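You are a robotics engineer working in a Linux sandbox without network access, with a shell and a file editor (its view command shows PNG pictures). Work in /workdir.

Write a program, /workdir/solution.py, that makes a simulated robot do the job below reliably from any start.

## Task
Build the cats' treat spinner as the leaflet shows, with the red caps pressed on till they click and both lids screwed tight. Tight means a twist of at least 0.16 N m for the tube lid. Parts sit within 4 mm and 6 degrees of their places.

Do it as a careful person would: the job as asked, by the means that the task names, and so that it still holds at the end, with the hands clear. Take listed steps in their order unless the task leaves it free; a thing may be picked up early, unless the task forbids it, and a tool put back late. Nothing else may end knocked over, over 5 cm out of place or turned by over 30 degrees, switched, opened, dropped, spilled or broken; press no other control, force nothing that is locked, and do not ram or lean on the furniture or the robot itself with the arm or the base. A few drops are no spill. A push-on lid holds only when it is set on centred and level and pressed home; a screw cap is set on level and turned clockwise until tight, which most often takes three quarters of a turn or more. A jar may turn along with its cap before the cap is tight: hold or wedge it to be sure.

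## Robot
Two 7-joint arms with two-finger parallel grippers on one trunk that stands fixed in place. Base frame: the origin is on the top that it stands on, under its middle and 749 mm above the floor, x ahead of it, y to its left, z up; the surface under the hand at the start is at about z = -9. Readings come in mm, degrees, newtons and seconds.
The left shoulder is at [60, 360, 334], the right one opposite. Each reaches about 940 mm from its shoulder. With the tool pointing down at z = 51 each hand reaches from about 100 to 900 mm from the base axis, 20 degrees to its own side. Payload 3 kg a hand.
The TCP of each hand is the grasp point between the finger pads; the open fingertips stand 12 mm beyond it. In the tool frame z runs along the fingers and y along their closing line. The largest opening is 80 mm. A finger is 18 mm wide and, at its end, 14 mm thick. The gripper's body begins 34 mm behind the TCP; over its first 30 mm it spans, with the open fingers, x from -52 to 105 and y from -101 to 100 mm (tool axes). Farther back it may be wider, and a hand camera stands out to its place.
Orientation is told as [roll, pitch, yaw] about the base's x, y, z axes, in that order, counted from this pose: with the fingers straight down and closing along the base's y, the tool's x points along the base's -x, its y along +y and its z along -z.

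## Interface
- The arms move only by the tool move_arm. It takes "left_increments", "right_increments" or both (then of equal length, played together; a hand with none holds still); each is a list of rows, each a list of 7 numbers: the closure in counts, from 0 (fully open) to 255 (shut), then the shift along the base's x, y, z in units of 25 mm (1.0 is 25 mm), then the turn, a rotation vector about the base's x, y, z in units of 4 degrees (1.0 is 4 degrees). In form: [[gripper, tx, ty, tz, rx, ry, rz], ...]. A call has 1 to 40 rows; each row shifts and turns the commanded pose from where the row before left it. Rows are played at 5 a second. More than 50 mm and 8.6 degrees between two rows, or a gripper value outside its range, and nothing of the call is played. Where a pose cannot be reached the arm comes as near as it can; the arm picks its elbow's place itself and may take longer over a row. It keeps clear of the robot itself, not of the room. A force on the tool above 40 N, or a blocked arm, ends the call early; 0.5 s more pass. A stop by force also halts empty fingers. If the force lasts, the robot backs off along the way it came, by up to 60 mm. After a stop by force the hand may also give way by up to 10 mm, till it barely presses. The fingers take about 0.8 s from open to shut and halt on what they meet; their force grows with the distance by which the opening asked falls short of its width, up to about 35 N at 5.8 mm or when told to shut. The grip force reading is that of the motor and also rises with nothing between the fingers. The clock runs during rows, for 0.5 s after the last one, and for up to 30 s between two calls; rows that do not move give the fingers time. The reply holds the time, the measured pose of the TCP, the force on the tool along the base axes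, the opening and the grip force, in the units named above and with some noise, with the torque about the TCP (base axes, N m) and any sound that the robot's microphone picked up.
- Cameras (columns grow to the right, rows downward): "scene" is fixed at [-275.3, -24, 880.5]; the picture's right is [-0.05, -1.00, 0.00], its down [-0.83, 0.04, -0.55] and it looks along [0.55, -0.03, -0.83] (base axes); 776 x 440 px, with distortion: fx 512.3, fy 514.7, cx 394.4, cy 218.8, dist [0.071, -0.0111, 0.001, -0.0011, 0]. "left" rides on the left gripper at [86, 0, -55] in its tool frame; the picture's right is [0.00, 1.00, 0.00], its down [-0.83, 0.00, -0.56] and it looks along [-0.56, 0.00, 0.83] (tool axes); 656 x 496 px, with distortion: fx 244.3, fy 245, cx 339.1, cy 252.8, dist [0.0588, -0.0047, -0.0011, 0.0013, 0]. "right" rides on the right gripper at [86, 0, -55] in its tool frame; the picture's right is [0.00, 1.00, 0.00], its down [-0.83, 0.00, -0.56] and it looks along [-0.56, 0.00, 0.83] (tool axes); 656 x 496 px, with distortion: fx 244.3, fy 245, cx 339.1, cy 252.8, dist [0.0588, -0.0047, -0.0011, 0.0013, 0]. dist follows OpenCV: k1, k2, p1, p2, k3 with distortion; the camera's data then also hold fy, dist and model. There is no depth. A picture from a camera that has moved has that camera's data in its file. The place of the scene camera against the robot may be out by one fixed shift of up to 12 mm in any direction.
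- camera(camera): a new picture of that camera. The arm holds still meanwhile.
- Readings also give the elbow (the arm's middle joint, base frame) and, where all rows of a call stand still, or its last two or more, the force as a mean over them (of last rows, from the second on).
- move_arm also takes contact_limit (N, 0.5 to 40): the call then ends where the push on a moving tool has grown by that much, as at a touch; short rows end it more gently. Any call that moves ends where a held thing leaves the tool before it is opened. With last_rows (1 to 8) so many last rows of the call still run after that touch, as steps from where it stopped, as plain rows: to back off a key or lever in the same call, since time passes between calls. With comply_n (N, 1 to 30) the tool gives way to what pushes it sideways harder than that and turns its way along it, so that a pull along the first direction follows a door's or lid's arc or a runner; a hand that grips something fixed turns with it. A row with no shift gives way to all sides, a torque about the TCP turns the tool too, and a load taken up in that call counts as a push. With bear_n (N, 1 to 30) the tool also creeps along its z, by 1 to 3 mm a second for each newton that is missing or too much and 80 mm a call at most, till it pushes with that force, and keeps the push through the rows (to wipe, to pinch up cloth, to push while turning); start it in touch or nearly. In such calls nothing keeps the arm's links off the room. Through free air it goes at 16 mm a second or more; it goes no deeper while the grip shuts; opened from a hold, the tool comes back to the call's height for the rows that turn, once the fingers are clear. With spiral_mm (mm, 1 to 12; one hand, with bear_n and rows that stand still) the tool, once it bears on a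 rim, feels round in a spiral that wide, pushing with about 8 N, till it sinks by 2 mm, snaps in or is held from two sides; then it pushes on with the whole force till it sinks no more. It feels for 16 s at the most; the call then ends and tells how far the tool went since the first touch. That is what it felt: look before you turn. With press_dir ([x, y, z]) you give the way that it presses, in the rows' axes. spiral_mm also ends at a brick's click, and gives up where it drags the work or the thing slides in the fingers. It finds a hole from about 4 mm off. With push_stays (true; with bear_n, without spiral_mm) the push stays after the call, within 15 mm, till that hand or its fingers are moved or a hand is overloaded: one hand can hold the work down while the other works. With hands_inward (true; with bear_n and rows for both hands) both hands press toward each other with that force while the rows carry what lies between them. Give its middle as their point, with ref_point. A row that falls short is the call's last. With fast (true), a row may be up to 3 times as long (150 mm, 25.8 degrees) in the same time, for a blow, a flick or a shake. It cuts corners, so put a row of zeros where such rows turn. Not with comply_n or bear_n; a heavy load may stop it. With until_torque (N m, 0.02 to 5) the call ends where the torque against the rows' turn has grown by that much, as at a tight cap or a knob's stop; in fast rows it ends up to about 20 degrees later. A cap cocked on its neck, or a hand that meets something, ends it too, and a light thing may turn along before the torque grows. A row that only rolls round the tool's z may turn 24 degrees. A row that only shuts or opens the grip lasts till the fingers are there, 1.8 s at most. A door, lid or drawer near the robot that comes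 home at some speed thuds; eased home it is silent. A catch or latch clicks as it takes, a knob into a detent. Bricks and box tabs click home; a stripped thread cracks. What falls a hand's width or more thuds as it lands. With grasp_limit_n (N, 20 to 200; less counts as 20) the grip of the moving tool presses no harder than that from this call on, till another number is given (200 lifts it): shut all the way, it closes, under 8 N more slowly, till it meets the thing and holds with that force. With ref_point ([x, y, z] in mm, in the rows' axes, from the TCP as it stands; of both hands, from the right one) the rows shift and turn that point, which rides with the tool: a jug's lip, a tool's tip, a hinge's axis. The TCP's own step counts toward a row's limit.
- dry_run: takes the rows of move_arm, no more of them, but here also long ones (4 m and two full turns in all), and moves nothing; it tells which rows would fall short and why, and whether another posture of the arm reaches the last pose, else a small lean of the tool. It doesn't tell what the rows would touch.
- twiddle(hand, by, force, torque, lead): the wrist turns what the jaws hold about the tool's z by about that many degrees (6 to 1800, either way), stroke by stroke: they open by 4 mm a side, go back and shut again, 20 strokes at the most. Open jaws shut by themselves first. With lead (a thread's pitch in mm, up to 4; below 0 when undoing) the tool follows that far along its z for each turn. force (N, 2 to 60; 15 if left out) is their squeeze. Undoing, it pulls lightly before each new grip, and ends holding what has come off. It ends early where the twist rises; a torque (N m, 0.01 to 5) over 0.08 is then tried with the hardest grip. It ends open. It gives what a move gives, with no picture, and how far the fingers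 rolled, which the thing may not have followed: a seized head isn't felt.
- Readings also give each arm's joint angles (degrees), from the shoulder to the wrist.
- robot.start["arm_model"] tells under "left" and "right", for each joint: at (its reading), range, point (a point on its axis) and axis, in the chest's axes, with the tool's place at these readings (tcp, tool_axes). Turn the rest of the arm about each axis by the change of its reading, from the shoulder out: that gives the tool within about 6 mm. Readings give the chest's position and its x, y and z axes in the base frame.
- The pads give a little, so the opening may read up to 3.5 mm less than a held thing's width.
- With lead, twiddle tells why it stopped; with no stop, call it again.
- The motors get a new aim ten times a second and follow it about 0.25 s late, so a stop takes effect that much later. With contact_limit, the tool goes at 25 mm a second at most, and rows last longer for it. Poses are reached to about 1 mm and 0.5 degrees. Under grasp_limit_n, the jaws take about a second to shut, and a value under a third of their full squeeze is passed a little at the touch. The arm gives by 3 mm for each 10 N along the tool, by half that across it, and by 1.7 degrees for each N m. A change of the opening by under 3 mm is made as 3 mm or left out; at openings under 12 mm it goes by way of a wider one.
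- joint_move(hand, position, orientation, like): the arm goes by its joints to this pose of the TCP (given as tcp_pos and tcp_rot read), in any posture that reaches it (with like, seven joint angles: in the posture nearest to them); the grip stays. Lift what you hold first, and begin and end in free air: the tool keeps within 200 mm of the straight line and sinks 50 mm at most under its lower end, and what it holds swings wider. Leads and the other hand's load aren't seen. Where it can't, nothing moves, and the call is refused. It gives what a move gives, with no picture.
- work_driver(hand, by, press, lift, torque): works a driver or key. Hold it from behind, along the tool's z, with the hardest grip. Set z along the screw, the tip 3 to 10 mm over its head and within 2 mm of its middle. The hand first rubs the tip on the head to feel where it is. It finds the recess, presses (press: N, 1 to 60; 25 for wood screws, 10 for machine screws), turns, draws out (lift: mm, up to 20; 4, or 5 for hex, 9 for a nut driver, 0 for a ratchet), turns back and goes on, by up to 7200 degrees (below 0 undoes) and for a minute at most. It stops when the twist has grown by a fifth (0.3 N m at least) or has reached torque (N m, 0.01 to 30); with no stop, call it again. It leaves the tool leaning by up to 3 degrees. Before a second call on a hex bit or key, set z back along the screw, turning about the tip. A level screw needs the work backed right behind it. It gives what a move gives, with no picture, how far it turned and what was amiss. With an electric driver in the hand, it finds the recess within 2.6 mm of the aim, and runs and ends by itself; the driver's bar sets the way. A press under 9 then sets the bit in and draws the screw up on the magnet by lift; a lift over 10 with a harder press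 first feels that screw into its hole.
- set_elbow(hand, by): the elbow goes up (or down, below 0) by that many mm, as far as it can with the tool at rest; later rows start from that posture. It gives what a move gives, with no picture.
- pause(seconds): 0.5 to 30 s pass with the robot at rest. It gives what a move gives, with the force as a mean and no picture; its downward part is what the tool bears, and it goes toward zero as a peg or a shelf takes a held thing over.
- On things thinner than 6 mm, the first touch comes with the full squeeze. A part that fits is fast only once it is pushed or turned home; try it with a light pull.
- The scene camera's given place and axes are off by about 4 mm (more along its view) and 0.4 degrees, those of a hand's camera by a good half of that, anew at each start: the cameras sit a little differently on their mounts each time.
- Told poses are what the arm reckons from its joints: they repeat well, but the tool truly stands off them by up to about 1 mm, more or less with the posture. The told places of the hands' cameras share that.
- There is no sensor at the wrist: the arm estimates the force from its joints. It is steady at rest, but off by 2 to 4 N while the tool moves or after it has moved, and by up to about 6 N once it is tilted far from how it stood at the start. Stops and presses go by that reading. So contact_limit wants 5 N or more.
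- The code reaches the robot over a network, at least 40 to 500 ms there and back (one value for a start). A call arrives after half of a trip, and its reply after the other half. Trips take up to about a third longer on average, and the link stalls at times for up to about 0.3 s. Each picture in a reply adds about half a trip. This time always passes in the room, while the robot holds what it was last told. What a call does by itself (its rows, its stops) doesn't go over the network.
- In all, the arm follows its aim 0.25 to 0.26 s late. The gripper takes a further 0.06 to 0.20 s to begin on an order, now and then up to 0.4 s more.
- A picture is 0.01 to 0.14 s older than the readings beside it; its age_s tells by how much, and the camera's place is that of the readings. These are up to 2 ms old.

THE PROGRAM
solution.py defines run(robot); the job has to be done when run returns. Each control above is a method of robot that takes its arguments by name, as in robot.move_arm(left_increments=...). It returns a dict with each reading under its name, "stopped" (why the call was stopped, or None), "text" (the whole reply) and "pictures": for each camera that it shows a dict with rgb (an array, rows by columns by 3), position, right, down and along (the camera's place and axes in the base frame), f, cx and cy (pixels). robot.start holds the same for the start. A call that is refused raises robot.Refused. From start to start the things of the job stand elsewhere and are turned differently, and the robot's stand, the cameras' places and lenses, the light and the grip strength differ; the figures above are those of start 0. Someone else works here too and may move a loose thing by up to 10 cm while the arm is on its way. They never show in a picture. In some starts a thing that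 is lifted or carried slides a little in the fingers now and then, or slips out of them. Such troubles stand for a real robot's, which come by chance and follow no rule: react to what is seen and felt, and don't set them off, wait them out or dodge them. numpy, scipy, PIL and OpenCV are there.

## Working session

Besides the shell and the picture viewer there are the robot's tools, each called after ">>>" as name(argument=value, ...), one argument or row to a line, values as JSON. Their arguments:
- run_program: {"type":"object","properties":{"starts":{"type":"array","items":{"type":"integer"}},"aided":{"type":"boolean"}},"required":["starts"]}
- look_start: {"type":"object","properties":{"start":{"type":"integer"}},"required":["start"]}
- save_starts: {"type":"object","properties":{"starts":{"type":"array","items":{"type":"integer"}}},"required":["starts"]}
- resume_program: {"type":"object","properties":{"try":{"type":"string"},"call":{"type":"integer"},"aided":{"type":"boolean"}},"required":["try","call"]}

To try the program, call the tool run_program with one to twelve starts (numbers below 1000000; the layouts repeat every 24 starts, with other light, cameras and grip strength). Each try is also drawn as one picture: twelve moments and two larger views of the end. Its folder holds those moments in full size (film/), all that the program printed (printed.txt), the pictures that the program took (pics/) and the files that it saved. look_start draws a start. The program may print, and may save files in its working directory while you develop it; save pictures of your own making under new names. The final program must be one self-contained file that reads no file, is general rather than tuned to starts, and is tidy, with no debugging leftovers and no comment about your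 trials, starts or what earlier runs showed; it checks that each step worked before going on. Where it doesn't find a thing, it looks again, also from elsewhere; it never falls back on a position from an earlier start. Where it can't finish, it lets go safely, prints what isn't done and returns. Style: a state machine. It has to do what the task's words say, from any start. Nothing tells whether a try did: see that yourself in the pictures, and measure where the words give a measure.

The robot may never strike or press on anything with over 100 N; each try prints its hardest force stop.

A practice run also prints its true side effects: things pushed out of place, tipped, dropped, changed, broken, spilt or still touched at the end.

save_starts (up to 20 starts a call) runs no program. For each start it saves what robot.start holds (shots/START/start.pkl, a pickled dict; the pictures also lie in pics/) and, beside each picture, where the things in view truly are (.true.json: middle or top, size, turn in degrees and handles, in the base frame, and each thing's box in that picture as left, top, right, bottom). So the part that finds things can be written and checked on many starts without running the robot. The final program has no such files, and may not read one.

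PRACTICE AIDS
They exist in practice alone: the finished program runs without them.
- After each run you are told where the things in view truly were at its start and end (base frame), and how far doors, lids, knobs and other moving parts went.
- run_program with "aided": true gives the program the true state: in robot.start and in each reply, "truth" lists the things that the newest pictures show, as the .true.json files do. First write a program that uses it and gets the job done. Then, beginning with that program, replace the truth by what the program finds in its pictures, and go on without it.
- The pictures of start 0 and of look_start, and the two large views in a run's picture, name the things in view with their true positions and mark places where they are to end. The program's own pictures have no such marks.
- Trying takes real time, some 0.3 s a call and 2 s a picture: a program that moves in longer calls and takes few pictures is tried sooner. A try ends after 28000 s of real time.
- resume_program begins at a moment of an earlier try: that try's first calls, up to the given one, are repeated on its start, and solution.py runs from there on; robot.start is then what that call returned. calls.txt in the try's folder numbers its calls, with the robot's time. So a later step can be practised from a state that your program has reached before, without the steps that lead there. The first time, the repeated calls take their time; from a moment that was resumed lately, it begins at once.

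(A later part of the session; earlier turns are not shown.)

```bash
cd /workdir && cat src/55_bench.py src/52_fallen.py src/20_parts.py
```

```text
# ---------------------------------------------------------------- what is known of the bench

# The places of the parts on the board, in the leaflet's order of work.
SEATS = {kind: [shift((index * MORTISE_PITCH, 0, height)) for index in indices]
         for kind, indices, height in (("upright", (-1, 0, 1), 74.5), ("tube", (-0.5, 0.5), 105.5),
                                       ("cap", (-1, 0, 1), 141.5), ("lid", (-0.5, 0.5), 153.5))}

SYMMETRIES = {kind: [turn(angle * Z) for angle in range(0, 360, 30 if kind == "lid" else 180)]
              for kind in SEATS}

LID_TRAVEL = 4.8

# The least product of colour score and edge agreement at which a thing counts as found.
LEAST_MERIT = {"board": 0.3, "leaflet": 0.3, "upright": 0.38, "tube": 0.19, "cap": 0.3, "lid": 0.17}


def beyond(bearing, distance):
    """All the space behind an upright plane."""
    return Solid(turn(bearing * Z) @ shift((distance + 500) * X), np.array([500, 2000, 2000]), False)


def sits_at(kind, pose, seat):
    """Whether a part is in its seat, but for being pressed or screwed home."""
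    if kind == "lid":
        x, y, z = place_of(inv(seat) @ pose)
        return np.hypot(x, y) < 3 and -LID_TRAVEL - 3 < z < 2.5 and angle_between(pose[:3, 2], Z) < 5
    return any(near(pose @ symmetry, seat, 4, 7) for symmetry in SYMMETRIES[kind])


class Thing:
    """pose is None while it is not known; seat is None while the thing is loose."""

    def __init__(self, kind, colour):
        self.kind, self.colour, self.pose, self.seat = kind, colour, None, None

    def solids(self):
        if self.kind == "leaflet":
            return placed(self.pose, [LEAFLET_SHEET, box((0, 165, 130), (420, 60, 260))])
        return placed(self.pose, SHAPES[self.kind].solids)


class Bench:
    def __init__(self):
        self.table, self.wall = 0, None
        self.board, self.leaflet = Thing("board", "pale wood"), Thing("leaflet", "warm")
        self.parts = [Thing(kind, colour) for kind, colour, count in (
            ("upright", "orange", 3), ("tube", "teal", 1), ("tube", "orange", 1),
            ("cap", "red", 3), ("lid", "white", 2)) for _ in range(count)]
        self.things = [self.board, self.leaflet] + self.parts

    def missing(self):
        return [thing for thing in self.things if thing.pose is None]

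    def loose(self):
        return [part for part in self.parts if part.pose is not None and part.seat is None]

    def fitted(self):
        return [part for part in self.parts if part.seat is not None]

    def open_seats(self, kind):
        taken = [part.seat for part in self.fitted() if part.kind == kind]
        return [seat for seat in range(len(SEATS[kind])) if seat not in taken]

    def due(self):
        """The kind of part to fit next, or None when all are fitted."""
        return next((kind for kind in SEATS if self.open_seats(kind)), None)

    def lies_as_usual(self, part):
        lie = LIES[part.kind]
        return (abs(place_of(part.pose)[2] - self.table - place_of(lie)[2]) < 3
                and abs(angle_between(part.pose[:3, 2], Z) - angle_between(lie[:3, 2], Z)) < 7)

    def solids(self, *without):
        return [solid for thing in self.things if thing.pose is not None and thing not in without
                for solid in thing.solids()]

    def bounds(self):
        """The space that the arms stay out of: all but a little, until the bench has been seen."""
        if self.wall is None or self.leaflet.pose is None:
            return [beyond(0, 700), beyond(28, 620), beyond(55, 530), box((1300, 0, 0), (1800, 3000, 560))]
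        bearing, distance = self.wall
        places = np.array([place_of(thing.pose) for thing in self.things if thing.pose is not None])
        return [beyond(bearing, distance - 8)] + [
            beyond(side, max(780, 170 + (places @ turn(side * Z)[:3, 0]).max()))
            for side in (bearing - 90, bearing + 90)]

    def ground(self, rise=0):
        return [box((0, 0, self.table + rise - 200), (4000, 4000, 400))]

    def obstacles(self, *without, floor=0):
        return self.bounds() + self.solids(*without) + self.ground(floor)

    def on_table(self, spot):
        """Whether a spot is sure to be on the table top."""
        return spot[0] > 60 and -420 < spot[1] < 330

    def bare_table(self, eye):
        """Points of the empty table top round the spot under a camera."""
        reach = 1.2 * (eye[2] - self.table) + 100
        points = grid(eye[:2] - reach, eye[:2] + reach, reach / 30, self.table).reshape(-1, 3)
        points = points[(points[:, 0] > 100) & (np.abs(points[:, 1]) < 560)]
        return points[distance_to(self.bounds()[:3] + self.solids() + ROBOT_BODY, points) > 25]

    def find(self, views, things, area=WHOLE_TABLE):
        """Looks for these things in an area, and notes the poses of those that it finds."""
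        top = None
        for thing in things:
            large = thing in (self.board, self.leaflet)
            if large or top is None or top.cell > 3:
                top = TopView(views, self.table, *area, 6 if large else 2.5)
            others, best = self.solids(thing, *(self.fitted() if large else ())) + ROBOT_BODY, LEAST_MERIT[thing.kind]
            for score, pose in top.candidates(thing.kind, thing.colour, LIES[thing.kind], others, 1 if large else 4):
                fit = Fit(pose, score, 0) if thing is self.leaflet else settle(views, thing.kind, pose, others)
                if fit.agreement * score > best:
                    best = fit.agreement * score
                    self.put(thing, fit.pose)

    def unexplained(self, views, part):
        """The views without the known things of a part's colour, and the colour to look for in them."""
        alike = [solid for other in self.parts if other.pose is not None and other.colour == part.colour
                 for solid in other.solids()]
        return [view.without(alike) for view in views], "bright" if part.kind == "lid" else part.colour

    def likely_spots(self, views, part):
        views, colour = self.unexplained(views, part)
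        return coloured_spots(views, colour, self.table, self.solids() + self.ground(),
                              self.bounds()[:1] + self.leaflet.solids() + ROBOT_BODY)

    def find_fallen(self, far_views, close_views, part, spot):
        """Looks for a part in any pose near a spot, and notes its pose if it is there."""
        others = self.solids() + ROBOT_BODY
        views, colour = self.unexplained(far_views + close_views, part)
        fits = [fit_freely(close_views, part.kind, pose @ change, others)
                for pose in poses_in_colour(views, part.kind, colour, spot, others + self.ground())
                for change in LOOKALIKES[part.kind]]
        fits = [fit for fit in fits if fit.agreement > 0.5 and fit.count > 30 * len(close_views)]
        if fits:
            part.pose = self.rested(part, max(fits, key=lambda fit: (fit.agreement - 0.4) * fit.count).pose)

    def rested(self, part, pose):
        """A pose, set exactly level and onto the table or the board where it nearly is so."""
        axis = max(np.vstack([pose[:3, :3].T, -pose[:3, :3].T]), key=lambda axis: axis[2])
        level = nudge(shift(place_of(pose)), [0, 0, 0, *np.degrees(np.cross(axis, Z))]) @ pose
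        if np.abs(heights_of(part.kind, level) - heights_of(part.kind, pose)).max() < 1.6:
            pose = level
        lowest = min(corners_of(part.kind, pose), key=lambda corner: corner[2])
        over_board = distance_to(self.board.solids(), np.array([*lowest[:2], self.table + 5])) < 0
        gap = lowest[2] - self.table - BOARD_TOP * over_board
        return shift(-gap * Z) @ pose if -5 < gap < 2.5 else pose

    def review(self, views):
        """Forgets the poses of those loose things that the views do not show where they were."""
        for thing in self.loose() + [self.board] * (self.board.pose is not None):
            fit = settle(views, thing.kind, thing.pose, self.solids(thing) + ROBOT_BODY)
            if (fit.agreement < 0.35 or norm(place_of(fit.pose) - place_of(thing.pose)) > 5
                    or angle_between(fit.pose[:3, 2], thing.pose[:3, 2]) > 6):
                thing.pose = None

    def seat_under(self, part):
        """The open seat in which a loose part happens to sit, or None."""
        for seat in self.open_seats(part.kind):
            if sits_at(part.kind, part.pose, self.board.pose @ SEATS[part.kind][seat]):
                return seat
        return None

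    def put(self, thing, pose):
        """Notes a thing's pose; what is fitted to the board goes with it."""
        if thing is self.board:
            self.table = place_of(pose)[2]
            for part in self.fitted():
                part.pose = pose @ part.on_board
        thing.pose = pose

    def fit(self, part, seat, pose):
        part.seat, part.pose, part.on_board = seat, pose, inv(self.board.pose) @ pose

    def track_board(self, view, spot):
        """Brings the pose of the board and all that is on it up to date, most exactly at that spot."""
        built = [self.board] + self.fitted()
        outline = joined([(inv(self.board.pose) @ thing.pose, SHAPES[thing.kind]) for thing in built])
        fit = seek_edges([view], outline, self.board.pose, shift(spot), (3, 3, 2, 0.3, 0.3, 1.5),
                         self.solids(*built) + ROBOT_BODY)
        if fit.count >= 60 and fit.agreement >= 0.45:
            self.put(self.board, nudge(shift(spot), [0, 0, 0, *np.degrees(np.cross(fit.pose[:3, 2], Z))]) @ fit.pose)
        return fit.count < 60 or fit.agreement >= 0.45

    def track_loose(self, view, wanted):
        """Brings the loose parts that a view shows well up to date, and above all the wanted one."""
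        for part in self.loose():
            outline, others, place = SHAPES[part.kind], self.solids(part) + ROBOT_BODY, place_of(part.pose)
            points = corners_of(part.kind, part.pose)
            if part is not wanted and (norm(place - place_of(view.pose)) > 350 or not view.shows(points).all()
                                       or hidden_by(others, points, place_of(view.pose)).any()):
                continue
            fit = seek_edges([view], outline, part.pose, shift(place), (3, 3, 0.3, 0.01, 0.01, 4), others)
            if fit.agreement < (0.42 if part is wanted else 0.3):
                lay_as_usual = self.lies_as_usual(part)
                part.pose = None
                if lay_as_usual:
                    self.find([view], [part], (place[:2] - 180, place[:2] + 180))
            elif part is wanted:
                part.pose = right_way_round([view], part.kind, fit.pose, others)


# ---------------------------------------------------------------- finding a part that lies anyhow

# Changes of pose that leave the space with a part's colour about as it is.
LOOKALIKES = {"upright": [np.eye(4)], "tube": [np.eye(4), turn(180 * X)],
              "cap": [turn(angle * Y) for angle in range(0, 360, 90)],
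              "lid": [shift(rise * Z) @ turn(angle * X) for rise in (0, 16) for angle in (0, 180)]}


def coloured_points(kind):
    """Points of a part that show its colour from every side; for the lid, a ring on its bright face."""
    if kind == "lid":
        return bundle(ring_edge(8 * Z, 22, Z)).points
    points = np.random.default_rng(0).uniform(-1, 1, (400, 3)) * np.abs(SHAPES[kind].edges.points).max(0)
    return points[distance_to(SHAPES[kind].solids, points) < 0]


def colour_share(views, colour, points, others):
    """For each point, the share of the views with a free sight of it that show the colour there."""
    shown, seen = [], []
    for view in views:
        pixels = view.project(points.reshape(-1, *points.shape[-2:]))
        seen.append(sample(view.usable, pixels).reshape(points.shape[:-1]) > 0)
        shown.append(sample(view.mask(colour), pixels).reshape(points.shape[:-1]) * seen[-1])
    likely = np.sum(shown, 0) > 0.9
    for view, in_sight in zip(views, seen):
        in_sight[likely] &= ~hidden_by(others, points[likely], place_of(view.pose))
    return np.sum(np.multiply(shown, seen), 0) / (np.sum(seen, 0) + 0.7)


def coloured_spots(views, colour, table, others, barred):
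    """The spots on the table, or on what stands on it, that most look like something of that colour."""
    points = np.array([grid(*WHOLE_TABLE, 7, table + height) for height in (14, 28, 42, 70, 100, 130, 148, 162)])
    share = colour_share(views, colour, points, others) ** 2
    merit = ndimage.gaussian_filter(share, (0, 1.5, 1.5)) - 2 * ndimage.gaussian_filter(share, (0, 12, 12))
    points, merit = points[merit > 0.03], merit[merit > 0.03]
    distance = distance_to(others, points)
    merit *= (distance > 0) * (distance_to(barred, points) > 12) * np.clip(2 - distance / 35, 0, 1)
    while merit.any():
        close = norm(points - points[merit.argmax()], axis=1) < 75
        yield np.average(points[close], 0, merit[close] ** 3)
        merit[close] = 0


def poses_in_colour(views, kind, colour, spot, others):
    """Some different poses near a spot in which a part best fills the space that shows its colour."""
    random, inside = np.random.default_rng(0), coloured_points(kind)
    cell = norm(inside, axis=1).max() / 20 + 0.6
    points = spot + cell * np.moveaxis(np.mgrid[-30:30, -30:30, -30:30], 0, -1)
    share = colour_share(views, colour, points, others) ** 3
    merit = ndimage.gaussian_filter(share, 0.6) + (distance_to(others, points).clip(-8, -2) + 2) / 4

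    def score(poses):
        cells = (apply(poses, inside) - points[0, 0, 0]) / cell
        return ndimage.map_coordinates(merit, cells.T, order=1).mean(0)

    poses = np.tile(np.eye(4), (60, 1, 1))
    poses[:, :3, :3] = Rotation.from_quat(random.normal(size=(len(poses), 4))).as_matrix()
    weights = merit.ravel().clip(0) ** 3 + 1e-12
    poses[:, :3, 3] = random.choice(points.reshape(-1, 3), len(poses), p=weights / weights.sum())
    for spread in np.geomspace(10, 1, 250):
        moved = poses.copy()
        moved[:, :3, :3] @= Rotation.from_rotvec(random.normal(0, spread / 30, (len(poses), 3))).as_matrix()
        moved[:, :3, 3] += random.normal(0, spread / 2, (len(poses), 3))
        poses = np.where((score(moved) > score(poses))[:, None, None], moved, poses)
    poses = poses[np.argsort(-score(poses))]
    for _ in range(3):
        if len(poses) and score(poses[:1])[0] > 0.1:
            yield poses[0]
            apart = distance_to(placed(poses[0], SHAPES[kind].solids), apply(poses, inside)).max(1)
            poses = poses[(apart > 6) & (score(poses) > 0.85 * score(poses[:1]))]


def fit_freely(views, kind, pose, others):
    """Fits a part near this pose to all the views, and judges the fit in each of them."""
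    outline = SHAPES[kind]
    for leeway in ((7, 7, 7, 12, 12, 12), (3, 3, 3, 5, 5, 5)):
        pose = seek_edges(views, outline, pose, pose, leeway, others).pose
        pose = right_way_round(views, kind, pose, others)
    pose = fit_edges(views, outline, pose, pose, (2, 2, 2, 3, 3, 3), others).pose
    fits = [fit_edges([view], outline, pose, pose, (0.7, 0.7, 0.7, 0.1, 0.1, 0.1), others, (2, 1.5)) for view in views]
    count = sum(fit.count for fit in fits)
    return Fit(pose, sum(fit.agreement * fit.count for fit in fits) / max(count, 1), count)


# ---------------------------------------------------------------- the parts

# Points on a shape's edges, each with its direction and the two faces that meet there.
# A smooth edge shows only where it is the outline.
Edges = namedtuple("Edges", "points along face_a face_b smooth")

# A part's frame is at its middle, with the axes that it has in the finished spinner:
# x along the board and z up. The frames of board and leaflet lie on the table.
Shape = namedtuple("Shape", "solids edges")

MORTISE_PITCH = 78
BOARD_TOP = 27


def line_edge(start, end, face_a, face_b, smooth=False):
    start, end = np.array(start, float), np.array(end, float)
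    length = norm(end - start)
    along = (end - start) / length
    return [(start + along * at, along, face_a, face_b, smooth)
            for at in np.linspace(1.5, length - 1.5, int(2.2 * np.sqrt(length)))]


def ring_edge(centre, radius, flat_face, outward=1):
    """A level circle between a flat face and a wall (outward 0: a painted circle)."""
    radials = [turn(a * Z)[:3, 0] for a in np.linspace(0, 360, int(12 * np.sqrt(radius)), endpoint=False)]
    return [(np.add(centre, radius * r), np.cross(Z, r), flat_face, outward * r if outward else flat_face, False)
            for r in radials]


def solid_edges(solid):
    half, found = solid.half, []
    if solid.round:
        found = ring_edge(half * Z, half[0], Z) + ring_edge(-half * Z, half[0], -Z)
        for angle in range(0, 360, 6):
            before, radial, after = (turn((angle + d) * Z)[:3, 0] for d in (-3, 0, 3))
            found += line_edge(half * (radial - Z), half * (radial + Z), before, after, True)
    else:
        for along, a, b in ((X, Y, Z), (Y, Z, X), (Z, X, Y)):
            for face_a, face_b in itertools.product((a, -a), (b, -b)):
                middle = face_a + face_b
                found += line_edge(half * (middle - along), half * (middle + along), face_a, face_b)
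    axes = solid.pose[:3, :3]
    return [(axes @ p + place_of(solid.pose), axes @ t, axes @ a, axes @ b, s) for p, t, a, b, s in found]


def bundle(edge_points):
    return Edges(*map(np.array, zip(*edge_points)))


def shape(solids, more_edges=()):
    """A shape from its solids, without the seams where they join."""
    found = [edge for solid in solids for edge in solid_edges(solid)]
    edges = bundle(found)
    sharp = ~edges.smooth[:, None]
    free = np.minimum(distance_to(solids, edges.points + 0.6 * edges.face_a - 0.3 * edges.face_b * sharp),
                      distance_to(solids, edges.points + 0.6 * edges.face_b - 0.3 * edges.face_a * sharp)) > 0
    return Shape(solids, bundle(list(itertools.compress(found, free)) + list(more_edges)))


def joined(posed_shapes):
    """One shape from several, each given with its pose."""
    solids, edges = [], []
    for pose, (own_solids, (points, *directions, smooth)) in posed_shapes:
        solids += placed(pose, own_solids)
        edges.append((apply(pose, points), *(vectors @ pose[:3, :3].T for vectors in directions), smooth))
    return Shape(solids, Edges(*map(np.concatenate, zip(*edges))))


def socket_rim(centre, face):
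    """The rim of a hole that takes the end of an upright."""
    half, found = np.array([8.3, 20.3, 0]), []
    for across, along in ((X, Y), (-X, Y), (Y, X), (-Y, X)):
        found += line_edge(centre + half * (across - along), centre + half * (across + along), face, face)
    return found


def finger_edges():
    """The lines that the hand's camera sees on its wide open fingers, in the tool frame."""
    strokes = [[(8.75, 40, 9.3), (8.75, 49.35, 9.3), (8.75, 49.35, -5.7)],
               [(8.75, 48.5, -5.7), (-8.75, 48.5, -5.7), (-8.75, 40, -5.7)],
               [(8.75, 54.5, 9.3), (8.75, 54.5, -5.7)],
               [(8.75, 56, -6.2), (8.75, 67, -21.8), (8.75, 67, -31)],
               [(8.75, 52.7, -23), (8.75, 52.7, -31)]]
    for stroke, side in itertools.product(strokes, (-1, 1)):
        points = np.array(stroke) * (1, side, 1)
        for start, end in zip(points, points[1:]):
            yield from line_edge(start, end, X, X)


FINGERS = Shape([], bundle(finger_edges()))
LID_DOTS = np.array([12.7 * turn(angle * Z)[:3, 0] + 8 * Z for angle in (0, 120, 240)])
LID_DOT_RADIUS = 6

LEAFLET_SHEET = Solid(turn(63 * X) @ shift(148 * Y), np.array([210, 148, 1]), False)

SHAPES = {
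    "leaflet": shape([LEAFLET_SHEET]),
    "board": shape([box((0, 0, BOARD_TOP / 2), (249.2, 149.2, BOARD_TOP))]
                   + [box((0, y, BOARD_TOP + 2.8), (245.4, 7.4, 5.6)) for y in (-69, 69)],
                   [edge for n in (-1, 0, 1) for edge in socket_rim((n * MORTISE_PITCH, 0, BOARD_TOP), Z)]),
    "upright": shape([box((0, 0, -13.9), (15.6, 39.4, 106.8))]
                     + [box((0, y, 53.4), (15.6, 14.8, 27.8)) for y in (-12.3, 12.3)]),
    "tube": shape([cylinder((0, 0, -6.6), 44, 81.8), cylinder((0, 0, 40.9), 39.4, 13.2)]
                  + [cylinder((side * x, 0, 12.5), diameter, length, 90 * Y) for side in (-1, 1)
                     for x, diameter, length in ((26, 13, 10), (34.5, 8, 7))],
                  ring_edge(47.5 * Z, 18, Z, -1)),
    "cap": shape([box((0, 0, 0), (22.2, 46.2, 16.6))], socket_rim(-8.3 * Z, -Z)),
    "lid": Shape([cylinder((0, 0, 0), 47.4, 16), cylinder((0, 0, -6), 51.6, 4)],
                 bundle(ring_edge(8 * Z, 23.7, Z) + ring_edge(-8 * Z, 25.9, -Z) + ring_edge(-8 * Z, 20.6, -Z, -1)
                        + [edge for dot in LID_DOTS for edge in ring_edge(dot, LID_DOT_RADIUS, Z, 0)])),
}


def corners_of(kind, pose):
    return np.vstack([corners(solid) for solid in placed(pose, SHAPES[kind].solids)])


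def heights_of(kind, pose):
    return corners_of(kind, pose)[:, 2]


def detail(kind, region):
    solids, edges = SHAPES[kind]
    return Shape(solids, Edges(*(column[distance_to(region, edges.points) < 0] for column in edges)))


DETAILS = {"tube": detail("tube", [box((x, 0, 12), (20, 30, 30)) for x in (-33, 33)]),
           "upright": detail("upright", [box((0, 0, 50), (30, 11, 32))]),
           "lid": detail("lid", [cylinder(8 * Z, 40, 2)])}
```

```bash
cd /workdir && dev/L 029_start2 | tail -90 | cut -c1-220
```

```text
 #588 loose lid ([-0.3, -0.1, 0.1]), 88.0)
#589 983s CHOOSE (11) lid right seat None cost 5.9 slant 180 open 65 at [497.5 -257.8 5.4] to [400. -106.5 320. ]
 #592 loose lid ([0. , 0.2, 0.1]), 88.0)
#593 997s CHOOSE (10) lid right seat None cost 5.9 slant 180 open 65 at [497.5 -257.6 5.5] to [400. -106.5 320. ]
 #596 loose lid ([0.5, 0.6, -0. ]), 88.0)
#597 1011s CHOOSE (12) lid right seat None cost 5.9 slant 180 open 65 at [498. -257. 5.5] to [400. -106.5 320. ]
 #600 loose lid ([0. , -0.2, 0. ]), 88.0)
#601 1025s CHOOSE (12) lid right seat None cost 5.9 slant 180 open 65 at [498. -257.3 5.5] to [400. -106.5 320. ]
 #604 loose lid ([0. , 0.1, -0. ]), 88.0)
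#605 1040s CHOOSE (12) lid right seat None cost 5.9 slant 180 open 65 at [498.1 -257.1 5.5] to [400. -106.5 320. ]
 #608 loose lid ([-0.2, -0.1, 0. ]), 88.0)
#609 1055s CHOOSE (12) lid right seat None cost 5.9 slant 180 open 65 at [497.9 -257.2 5.5] to [400. -106.5 320. ]
 #612 loose lid ([0.1, -0.1, 0. ]), 88.0)
#613 1070s CHOOSE (12) lid right seat None cost 5.9 slant 180 open 65 at [498. -257.3 5.5] to [400. -106.5 320. ]
 #616 loose lid ([0.1, -0.1, 0. ]), 88.0)
#617 1084s CHOOSE (12) lid right seat None cost 5.9 slant 180 open 65 at [498.1 -257.3 5.5] to [400. -106.5 320. ]
 #620 loose lid ([0.1, 0.7, -0. ]), 88.0)
#621 1100s CHOOSE (11) lid right seat None cost 5.9 slant 180 open 65 at [498.1 -256.7 5.5] to [400. -106.5 320. ]
 #624 loose lid ([-0.4, -0.7, 0. ]), 88.0)
#625 1115s CHOOSE (11) lid right seat None cost 5.9 slant 180 open 65 at [497.7 -257.4 5.5] to [400. -106.5 320. ]
 #628 loose lid ([0.1, -0.2, 0. ]), 88.0)
#629 1128s CHOOSE (12) lid right seat None cost 5.9 slant 180 open 65 at [497.8 -257.6 5.5] to [400. -106.5 320. ]
 #632 loose lid ([-0.1, -0. , 0. ]), 88.0)
#633 1143s CHOOSE (12) lid right seat None cost 5.9 slant 180 open 65 at [497.7 -257.6 5.5] to [400. -106.5 320. ]
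 #636 loose lid ([0.1, 0. , 0. ]), 88.0)
#637 1158s CHOOSE (12) lid right seat None cost 5.9 slant 180 open 65 at [497.7 -257.6 5.5] to [400. -106.5 320. ]
 #640 loose lid ([-0.1, -0.1, 0. ]), 88.0)
#641 1172s CHOOSE (11) lid right seat None cost 5.9 slant 180 open 65 at [497.6 -257.6 5.5] to [400. -106.5 320. ]
 #644 loose lid ([0., 0., 0.]), 88.0)
#645 1186s CHOOSE (11) lid right seat None cost 5.9 slant 180 open 65 at [497.7 -257.6 5.5] to [400. -106.5 320. ]
 #648 loose lid ([-0.2, 0.1, 0. ]), 88.0)
#649 1200s CHOOSE (11) lid right seat None cost 5.9 slant 180 open 65 at [497.5 -257.5 5.6] to [400. -106.5 320. ]
 #652 loose lid ([0.2, -0.2, 0. ]), 88.0)
#653 1214s CHOOSE (11) lid right seat None cost 5.9 slant 180 open 65 at [497.7 -257.7 5.6] to [400. -106.5 320. ]
 #656 loose lid ([0.3, 0.4, -0. ]), 88.0)
#657 1229s CHOOSE (12) lid right seat None cost 5.9 slant 180 open 65 at [498. -257.3 5.6] to [400. -106.5 320. ]
 #660 loose lid ([0. , 0.2, -0. ]), 88.0)
#661 1243s CHOOSE (11) lid right seat None cost 5.9 slant 180 open 65 at [498. -257.1 5.5] to [400. -106.5 320. ]
 #664 loose lid ([-0., -0., -0.]), 88.0)
#665 1257s CHOOSE (12) lid right seat None cost 5.9 slant 180 open 65 at [498. -257.2 5.5] to [400. -106.5 320. ]
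 #668 loose lid ([0.1, -0.3, 0. ]), 88.0)
#669 1272s CHOOSE (14) lid right seat None cost 5.9 slant 180 open 65 at [498.1 -257.4 5.6] to [400. -106.5 320. ]
 #672 loose lid ([-0., -0., -0.]), 88.0)
#673 1288s CHOOSE (14) lid right seat None cost 5.9 slant 180 open 65 at [498.1 -257.4 5.5] to [400. -106.5 320. ]
 #676 loose lid ([-0.2, 0.2, 0. ]), 88.0)
#677 1304s CHOOSE (14) lid right seat None cost 5.9 slant 180 open 65 at [497.9 -257.2 5.5] to [400. -106.5 320. ]
 #680 loose lid ([0.4, 0.5, -0. ]), 88.0)
#681 1321s CHOOSE (13) lid right seat None cost 5.9 slant 180 open 65 at [498.3 -256.7 5.5] to [400. -106.5 320. ]
 #684 loose lid ([0. , -0.5, 0. ]), 88.0)
#685 1337s CHOOSE (13) lid right seat None cost 5.9 slant 180 open 65 at [498.3 -257.2 5.5] to [400. -106.5 320. ]
 #688 loose lid ([-0.4, -0.6, 0. ]), 88.0)
#689 1353s CHOOSE (14) lid right seat None cost 5.9 slant 180 open 65 at [497.8 -257.8 5.6] to [400. -106.5 320. ]
 #692 loose lid ([0.2, 0.1, 0. ]), 88.0)
#693 1370s CHOOSE (14) lid right seat None cost 5.9 slant 180 open 65 at [498. -257.7 5.6] to [400. -106.5 320. ]
 #696 loose lid ([-0., 0., 0.]), 88.0)
#697 1386s CHOOSE (14) lid right seat None cost 5.9 slant 180 open 65 at [498. -257.6 5.6] to [400. -106.5 320. ]
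 #700 loose lid ([-0.3, 0.1, 0. ]), 88.0)
#701 1403s CHOOSE (13) lid right seat None cost 5.9 slant 180 open 65 at [497.7 -257.6 5.6] to [400. -106.5 320. ]
 #704 loose lid ([-0.2, 0. , -0. ]), 88.0)
#705 1420s CHOOSE (12) lid right seat None cost 5.9 slant 180 open 65 at [497.5 -257.5 5.6] to [400. -106.5 320. ]
 #708 loose lid ([0. , -0.3, 0. ]), 88.0)
#709 1435s CHOOSE (12) lid right seat None cost 5.9 slant 180 open 65 at [497.6 -257.9 5.7] to [400. -106.5 320. ]
 #712 loose lid ([0.2, 0.2, 0. ]), 88.0)
#713 1449s CHOOSE (11) lid right seat None cost 5.9 slant 180 open 65 at [497.8 -257.7 5.7] to [400. -106.5 320. ]
 #716 loose lid ([0.4, 0.5, 0. ]), 88.0)
#717 1464s CHOOSE (12) lid right seat None cost 5.9 slant 180 open 65 at [498.2 -257.2 5.7] to [400. -106.5 320. ]
 #720 loose lid ([-0.2, 0. , -0. ]), 88.0)
#721 1479s CHOOSE (12) lid right seat None cost 5.9 slant 180 open 65 at [498.1 -257.1 5.7] to [400. -106.5 320. ]
 #724 loose lid ([0.2, -0.1, -0. ]), 88.0)
#725 1493s CHOOSE (11) lid right seat None cost 5.9 slant 180 open 65 at [498.3 -257.2 5.6] to [400. -106.5 320. ]
 #728 loose lid ([-0.5, -0. , -0. ]), 88.0)
#729 1507s CHOOSE (11) lid right seat None cost 5.9 slant 180 open 65 at [497.8 -257.3 5.6] to [400. -106.5 320. ]
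 #732 loose lid ([0.1, 0. , -0. ]), 88.0)
#733 1521s CHOOSE (11) lid right seat None cost 5.9 slant 180 open 65 at [497.9 -257.2 5.6] to [400. -106.5 320. ]
 #736 loose lid ([-0., -0., -0.]), 88.0)
#737 1535s CHOOSE (11) lid right seat None cost 5.9 slant 180 open 65 at [497.8 -257.2 5.6] to [400. -106.5 320. ]
 #740 loose lid ([0.5, 0.6, -0. ]), 88.0)
#741 1550s CHOOSE (11) lid right seat None cost 5.9 slant 180 open 65 at [498.3 -256.6 5.6] to [400. -106.5 320. ]
 #744 loose lid ([-0.2, -0.4, 0. ]), 88.0)
#745 1563s CHOOSE (11) lid right seat None cost 5.9 slant 180 open 65 at [498.1 -257.1 5.6] to [400. -106.5 320. ]
 #748 loose lid ([-0.3, -0.5, 0. ]), 88.0)
#749 1578s CHOOSE (12) lid right seat None cost 5.9 slant 180 open 65 at [497.9 -257.5 5.6] to [400. -106.5 320. ]
 #752 loose lid ([-0.3, -0.3, 0. ]), 88.0)
#753 1593s CHOOSE (11) lid right seat None cost 5.9 slant 180 open 65 at [497.6 -257.8 5.6] to [400. -106.5 320. ]
 #756 loose lid ([0.1, 0.1, 0. ]), 88.0)
#757 1607s CHOOSE (12) lid right seat None cost 5.9 slant 180 open 65 at [497.7 -257.7 5.6] to [400. -106.5 320. ]
 #760 loose lid ([0.5, 0.2, 0. ]), 88.0)
#761 1622s CHOOSE (0) 
FINAL fitted 8 setbacks 5 moves 60
#764 1626s FINISH (3) 
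```

```bash
cd /workdir && cat src/50_finding.py src/65_eyes.py src/60_hands.py
```

```text
# ---------------------------------------------------------------- finding things on the table

WHOLE_TABLE = np.array([(-250, -1000), (950, 700)])

# How each thing lies on the table, from the spot under its middle.
LIES = {"board": np.eye(4), "leaflet": np.eye(4), "upright": shift(8 * Z) @ turn(90 * Y),
        "tube": shift(47.5 * Z), "cap": shift(8.5 * Z), "lid": shift(8 * Z)}


def grid(low, high, cell, height=0):
    x, y = np.meshgrid(*(np.arange(a, b + cell / 2, cell) for a, b in zip(low, high)), indexing="ij")
    return np.stack([x, y, np.full(x.shape, height)], -1)


def pattern(kind, lie):
    """Points that should show a thing's colour, and points that should not."""
    if kind == "leaflet":
        points = grid((-235, -160), (235, 175), 10).reshape(-1, 3)
        points = points[np.isin(points[:, 1], (-160, -130, -10, 130, 170))]
        inside = np.all(np.abs(points) < LEAFLET_SHEET.half, 1)
        return apply(LEAFLET_SHEET.pose, points[inside]), apply(LEAFLET_SHEET.pose, points[~inside])
    solids = placed(lie, SHAPES[kind].solids)
    extent = corners_of(kind, lie).max(0)
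    top = BOARD_TOP if kind == "board" else extent[2]
    points = np.vstack([grid(-extent[:2] - 10, extent[:2] + 10, 1.5, height).reshape(-1, 3)
                        for height in np.arange(round(top) - 1, 0, -40)])
    distance = distance_to(solids, points)
    inside, outside = distance < 0, (distance > 3) & (distance < 10)
    if kind == "lid" and lie[2, 2] > 0:
        dotted = norm(points[:, None, :2] - LID_DOTS[:, :2], axis=2).min(1) < LID_DOT_RADIUS
        return points[inside & ~dotted], np.vstack([points[dotted], points[outside][::7]])
    return points[inside], points[outside]


class TopView:
    """Maps of an area from above, at any height, as the mean of what several views show there."""

    def __init__(self, views, table, low, high, cell):
        self.views, self.cell, self.spots, self.layers = views, cell, grid(low, high, cell, table), {}

    def layer(self, colour, height):
        if (colour, height) not in self.layers:
            total, count = 0, 0.05
            for view in self.views:
                pixels = view.project(self.spots + height * Z)
                usable = np.float32(sample(view.usable, pixels))
                total, count = total + usable * sample(view.mask(colour), pixels), count + usable
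            self.layers[colour, height] = total / count
        return self.layers[colour, height]

    def match(self, colour, inside, outside, yaw):
        """For each spot, how much more of the colour the one set of points shows than the other."""
        points = apply(turn(yaw * Z), np.vstack([inside, outside]))
        weights = np.repeat([1 / len(inside), -1 / len(outside)], [len(inside), len(outside)])
        cells, heights = np.rint(points[:, :2] / self.cell).astype(int), np.rint(points[:, 2])
        reach, score = np.abs(cells).max(0), 0
        for height in np.unique(heights):
            kernel = np.zeros(2 * reach + 1, np.float32)
            np.add.at(kernel, tuple((cells + reach)[heights == height].T), weights[heights == height])
            score += cv2.filter2D(self.layer(colour, height), -1, kernel, borderType=cv2.BORDER_CONSTANT)
        return score

    def candidates(self, kind, colour, lie, others, count):
        """The best matching poses of a thing in that lie and outside the others, with their scores."""
        inside, outside = pattern(kind, lie)
        yaws = {"leaflet": range(-150, -10, 4), "board": range(0, 180, 4), "lid": range(0, 120, 15),
                "upright": range(0, 360, 9)}.get(kind, range(0, 180, 15))
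        best, best_yaw = np.zeros(self.spots.shape[:2]), np.zeros(self.spots.shape[:2])
        for yaw in yaws:
            score = self.match(colour, inside, outside, yaw)
            best_yaw[score > best] = yaw
            best = np.maximum(best, score)
        likely = best > 0.25
        best[likely] *= distance_to(others, self.spots[likely] + 8 * Z) > 5
        for _ in range(count):
            cell = np.unravel_index(np.argmax(best), best.shape)
            if best[cell] <= 0.25:
                break
            yield best[cell], shift(self.spots[cell]) @ turn(best_yaw[cell] * Z) @ lie
            best[norm(self.spots - self.spots[cell], axis=2) < (40 if kind == "upright" else 26)] = 0

    def wall(self):
        """Bearing and distance of the line where the table gives way to the darker, bluish wall."""
        seen = np.any([sample(view.usable, view.project(self.spots)) for view in self.views], 0)
        seen &= self.layer("warm", 0) < 0.1

        def rise(colour, strips, width):
            total, count = (np.convolve(np.bincount(strips, weights, 400), np.ones(width))
                            for weights in (self.layer(colour, 0)[seen], None))
            mean, enough = total / (count + 1e-6), np.tanh(count / width / 60)
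            return ((np.roll(mean, -width) - mean) * np.roll(enough, -width) * enough)[70:220]

        lines = []
        for bearing in range(-30, 75):
            strips = (self.spots[seen] @ turn(bearing * Z)[:3, 0] / 5).clip(0).astype(int)
            score = rise("cool", strips, 10) - 2 * rise("white", strips, 2)
            lines.append((score.max(), bearing, 5 * (71 + score.argmax())))
        return max(lines)[1:] if max(lines)[0] > 0.25 else None


def right_way_round(views, kind, pose, others):
    """A pose, turned to where the views show the upright's slot, the tube's pins or the lid's dots."""
    if kind not in DETAILS:
        return pose
    turns = [0 * X, 180 * X] if kind == "upright" else [angle * Z for angle in range(-88, 90, 8)]
    leeway = (0.1, 0.1, 0.1, 0.01, 0.01, 0.01 if kind == "upright" else 8)
    fits = [fit_edges(views, DETAILS[kind], pose @ turn(by), pose, leeway, others, (3, 2, 1)) for by in turns]
    return max(fits, key=lambda fit: (fit.agreement - 0.3) * fit.count ** 0.3).pose


def settle(views, kind, pose, others):
    """Fits a thing that lies on the table near this pose, in each of the views that show it best."""
    outline, frame, fits = SHAPES[kind], shift(place_of(pose)), []
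    leeway = (8, 8, 14, 0.01, 0.01, 4) if kind == "board" else (6, 6, 0.5, 0.01, 0.01, 9)
    shown = [len(view.edges_seen(outline, pose, others)[0]) / norm(place_of(view.pose) - place_of(pose))
             for view in views]
    for index in np.argsort(shown)[-5 if kind == "board" else -3:]:
        if shown[index] >= 0.6 * max(shown):
            found = seek_edges([views[index]], outline, pose, frame, leeway, others).pose
            found = right_way_round([views[index]], kind, found, others)
            fits.append(fit_edges([views[index]], outline, found, frame, np.divide(leeway, 3), others))
    typical = max(fits, key=lambda fit: sum(abs(fit.pose[:3, 0] @ other.pose[:3, 0])
                                            + fit.pose[:3, 2] @ other.pose[:3, 2] for other in fits))
    place = np.median([place_of(fit.pose) for fit in fits], 0)
    return Fit(shift(place - place_of(typical.pose)) @ typical.pose,
               np.median([fit.agreement for fit in fits]), typical.count)


def fit_in_hand(view, kind, tool, held, others):
    """Fits a held part, which may have slid or turned between the fingers, or rolled if it is round."""
    def fit_from(x, z, pitch):
        frame = tool @ shift((x, 0, z)) @ turn(pitch * Y)
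        along_part = frame @ turn(np.degrees(np.arctan2(held[0, 2], held[2, 2])) * Y)
        leeway = (4, 0.3, 4, 0.5, 6, 7 if kind in ("tube", "lid") else 0.5)
        return seek_edges([view], SHAPES[kind], frame @ held, along_part, leeway, others)

    fit = fit_from(0, 0, 0)
    if fit.agreement > 0.75:
        return fit
    slid = max(itertools.starmap(fit_from, itertools.product((-7, 0, 7), (-7, 0, 7), (-12, 0, 12))),
               key=lambda other: other.agreement)
    return slid if slid.agreement > fit.agreement + 0.1 else fit


class Eyes:
    """The hands' cameras. Where each truly sits is worked out from how it sees its own fingers."""

    def __init__(self, hands, bench):
        self.hands, self.bench, self.corrections = hands, bench, {}

    def shoot(self, side):
        """A picture taken at rest, with the tool's pose and opening."""
        self.hands.call("pause", seconds=0.6)
        picture = self.hands.robot.camera(camera=side)["pictures"][side]
        return picture, self.hands.tool(side), self.hands.opening(side)

    def calibrate(self, side, shots):
        views = [View(picture) for picture, _, _ in shots]
        for view, (_, tool, _) in zip(views, shots):
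            view.pose = inv(tool) @ view.pose
        mount = views[0].pose
        fit = seek_edges(views, FINGERS, np.eye(4), mount, (7, 7, 11, 0.05, 0.05, 0.2))
        if fit.agreement < 0.4:
            raise Setback(f"the {side} camera does not make out its fingers")
        self.corrections[side] = inv(mount) @ inv(fit.pose) @ mount

    def view(self, side, picture, tool, opening):
        view = View(picture)
        view.pose = view.pose @ self.corrections[side]
        view = view.without(placed(tool, hand_in_view(opening)))
        view.balance(self.bench.bare_table(place_of(view.pose)))
        return view

    def look(self, side):
        return self.view(side, *self.shoot(side))


# ---------------------------------------------------------------- moving

PARKED = np.array([25., -44, 0, 95, 0, 140, 0])


class Setback(Exception):
    """A step did not work; the state machine decides how to go on."""


class OutOfReach(Setback):
    """The robot cannot or will not go where it was sent."""


def tool_at(position, yaw=0, pitch=0):
    return shift(position) @ turn(yaw * Z) @ turn(pitch * Y) @ TOOL_DOWN


class Hands:
    """The robot's controls in terms of poses, with the latest readings."""

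    def __init__(self, robot):
        self.robot, self.reading = robot, robot.start
        self.arms = {side: Arm(side, robot.start) for side in SIDES}
        self.closure, self.sounds = dict.fromkeys(SIDES, 0), ""

    def tool(self, side):
        pose = shift(self.reading[side + "_tcp_pos"])
        pose[:3, :3] = Rotation.from_euler("xyz", self.reading[side + "_tcp_rot"], degrees=True).as_matrix()
        return pose @ TOOL_DOWN

    def posture(self, side):
        return np.array(self.reading[side + "_joint angles"])

    def opening(self, side):
        return self.reading[side + "_opening"]

    def fell_short(self):
        return "out of reach" in self.reading["text"]

    def call(self, control, **arguments):
        """Runs a control and tells whether it ran to its end."""
        try:
            self.reading = getattr(self.robot, control)(**arguments)
        except self.robot.Refused as refusal:
            raise OutOfReach(f"{control} was refused: {refusal}") from None
        self.sounds += str(self.reading.get("heard", ""))
        return not self.reading["stopped"]

    def rows(self, side, tools, step):
        rows, last = [], self.tool(side)
        for tool in tools:
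            offset, rotation = place_of(tool) - place_of(last), turn_of(tool @ inv(last))
            count = min(int(max(norm(offset) / step, norm(rotation) / 7)) + 1, 36 // len(tools))
            rows += [[self.closure[side], *(offset / count / 25).tolist(),
                      *(rotation / count / 4).tolist()]] * count
            last = tool
        return rows

    def move(self, side, *tools, step=30, rest=0, **options):
        """Goes straight through these poses, then stands still for some rows."""
        rows = self.rows(side, tools, step) + [[self.closure[side], 0, 0, 0, 0, 0, 0]] * rest
        return self.call("move_arm", **{side + "_increments": rows}, **options)

    def move_by(self, side, offset, **options):
        return self.move(side, shift(offset) @ self.tool(side), **options)

    def grip(self, side, opening):
        closure = int(round(255 * (1 - opening / 80)))
        if closure != self.closure[side]:
            self.closure[side] = closure
            self.move(side, rest=1)

    def swing(self, side, posture):
        """Goes by the joints, in legs short enough for the tool to stay near a straight line."""
        arm, start = self.arms[side], self.posture(side)
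        tips = place_of(arm.frames(np.linspace(start, posture, 15))[:, 7])
        if (norm(tips - np.linspace(tips[0], tips[-1], 15), axis=1).max() > 120
                or tips[:, 2].min() < min(tips[0, 2], tips[-1, 2]) - 25):
            return self.swing(side, (start + posture) / 2) and self.swing(side, posture)
        tool = arm.tool(posture)
        angles = Rotation.from_matrix((tool @ TOOL_DOWN)[:3, :3]).as_euler("xyz", degrees=True)
        return self.call("joint_move", hand=side, position=place_of(tool).tolist(),
                         orientation=angles.tolist(), like=posture.tolist())
```

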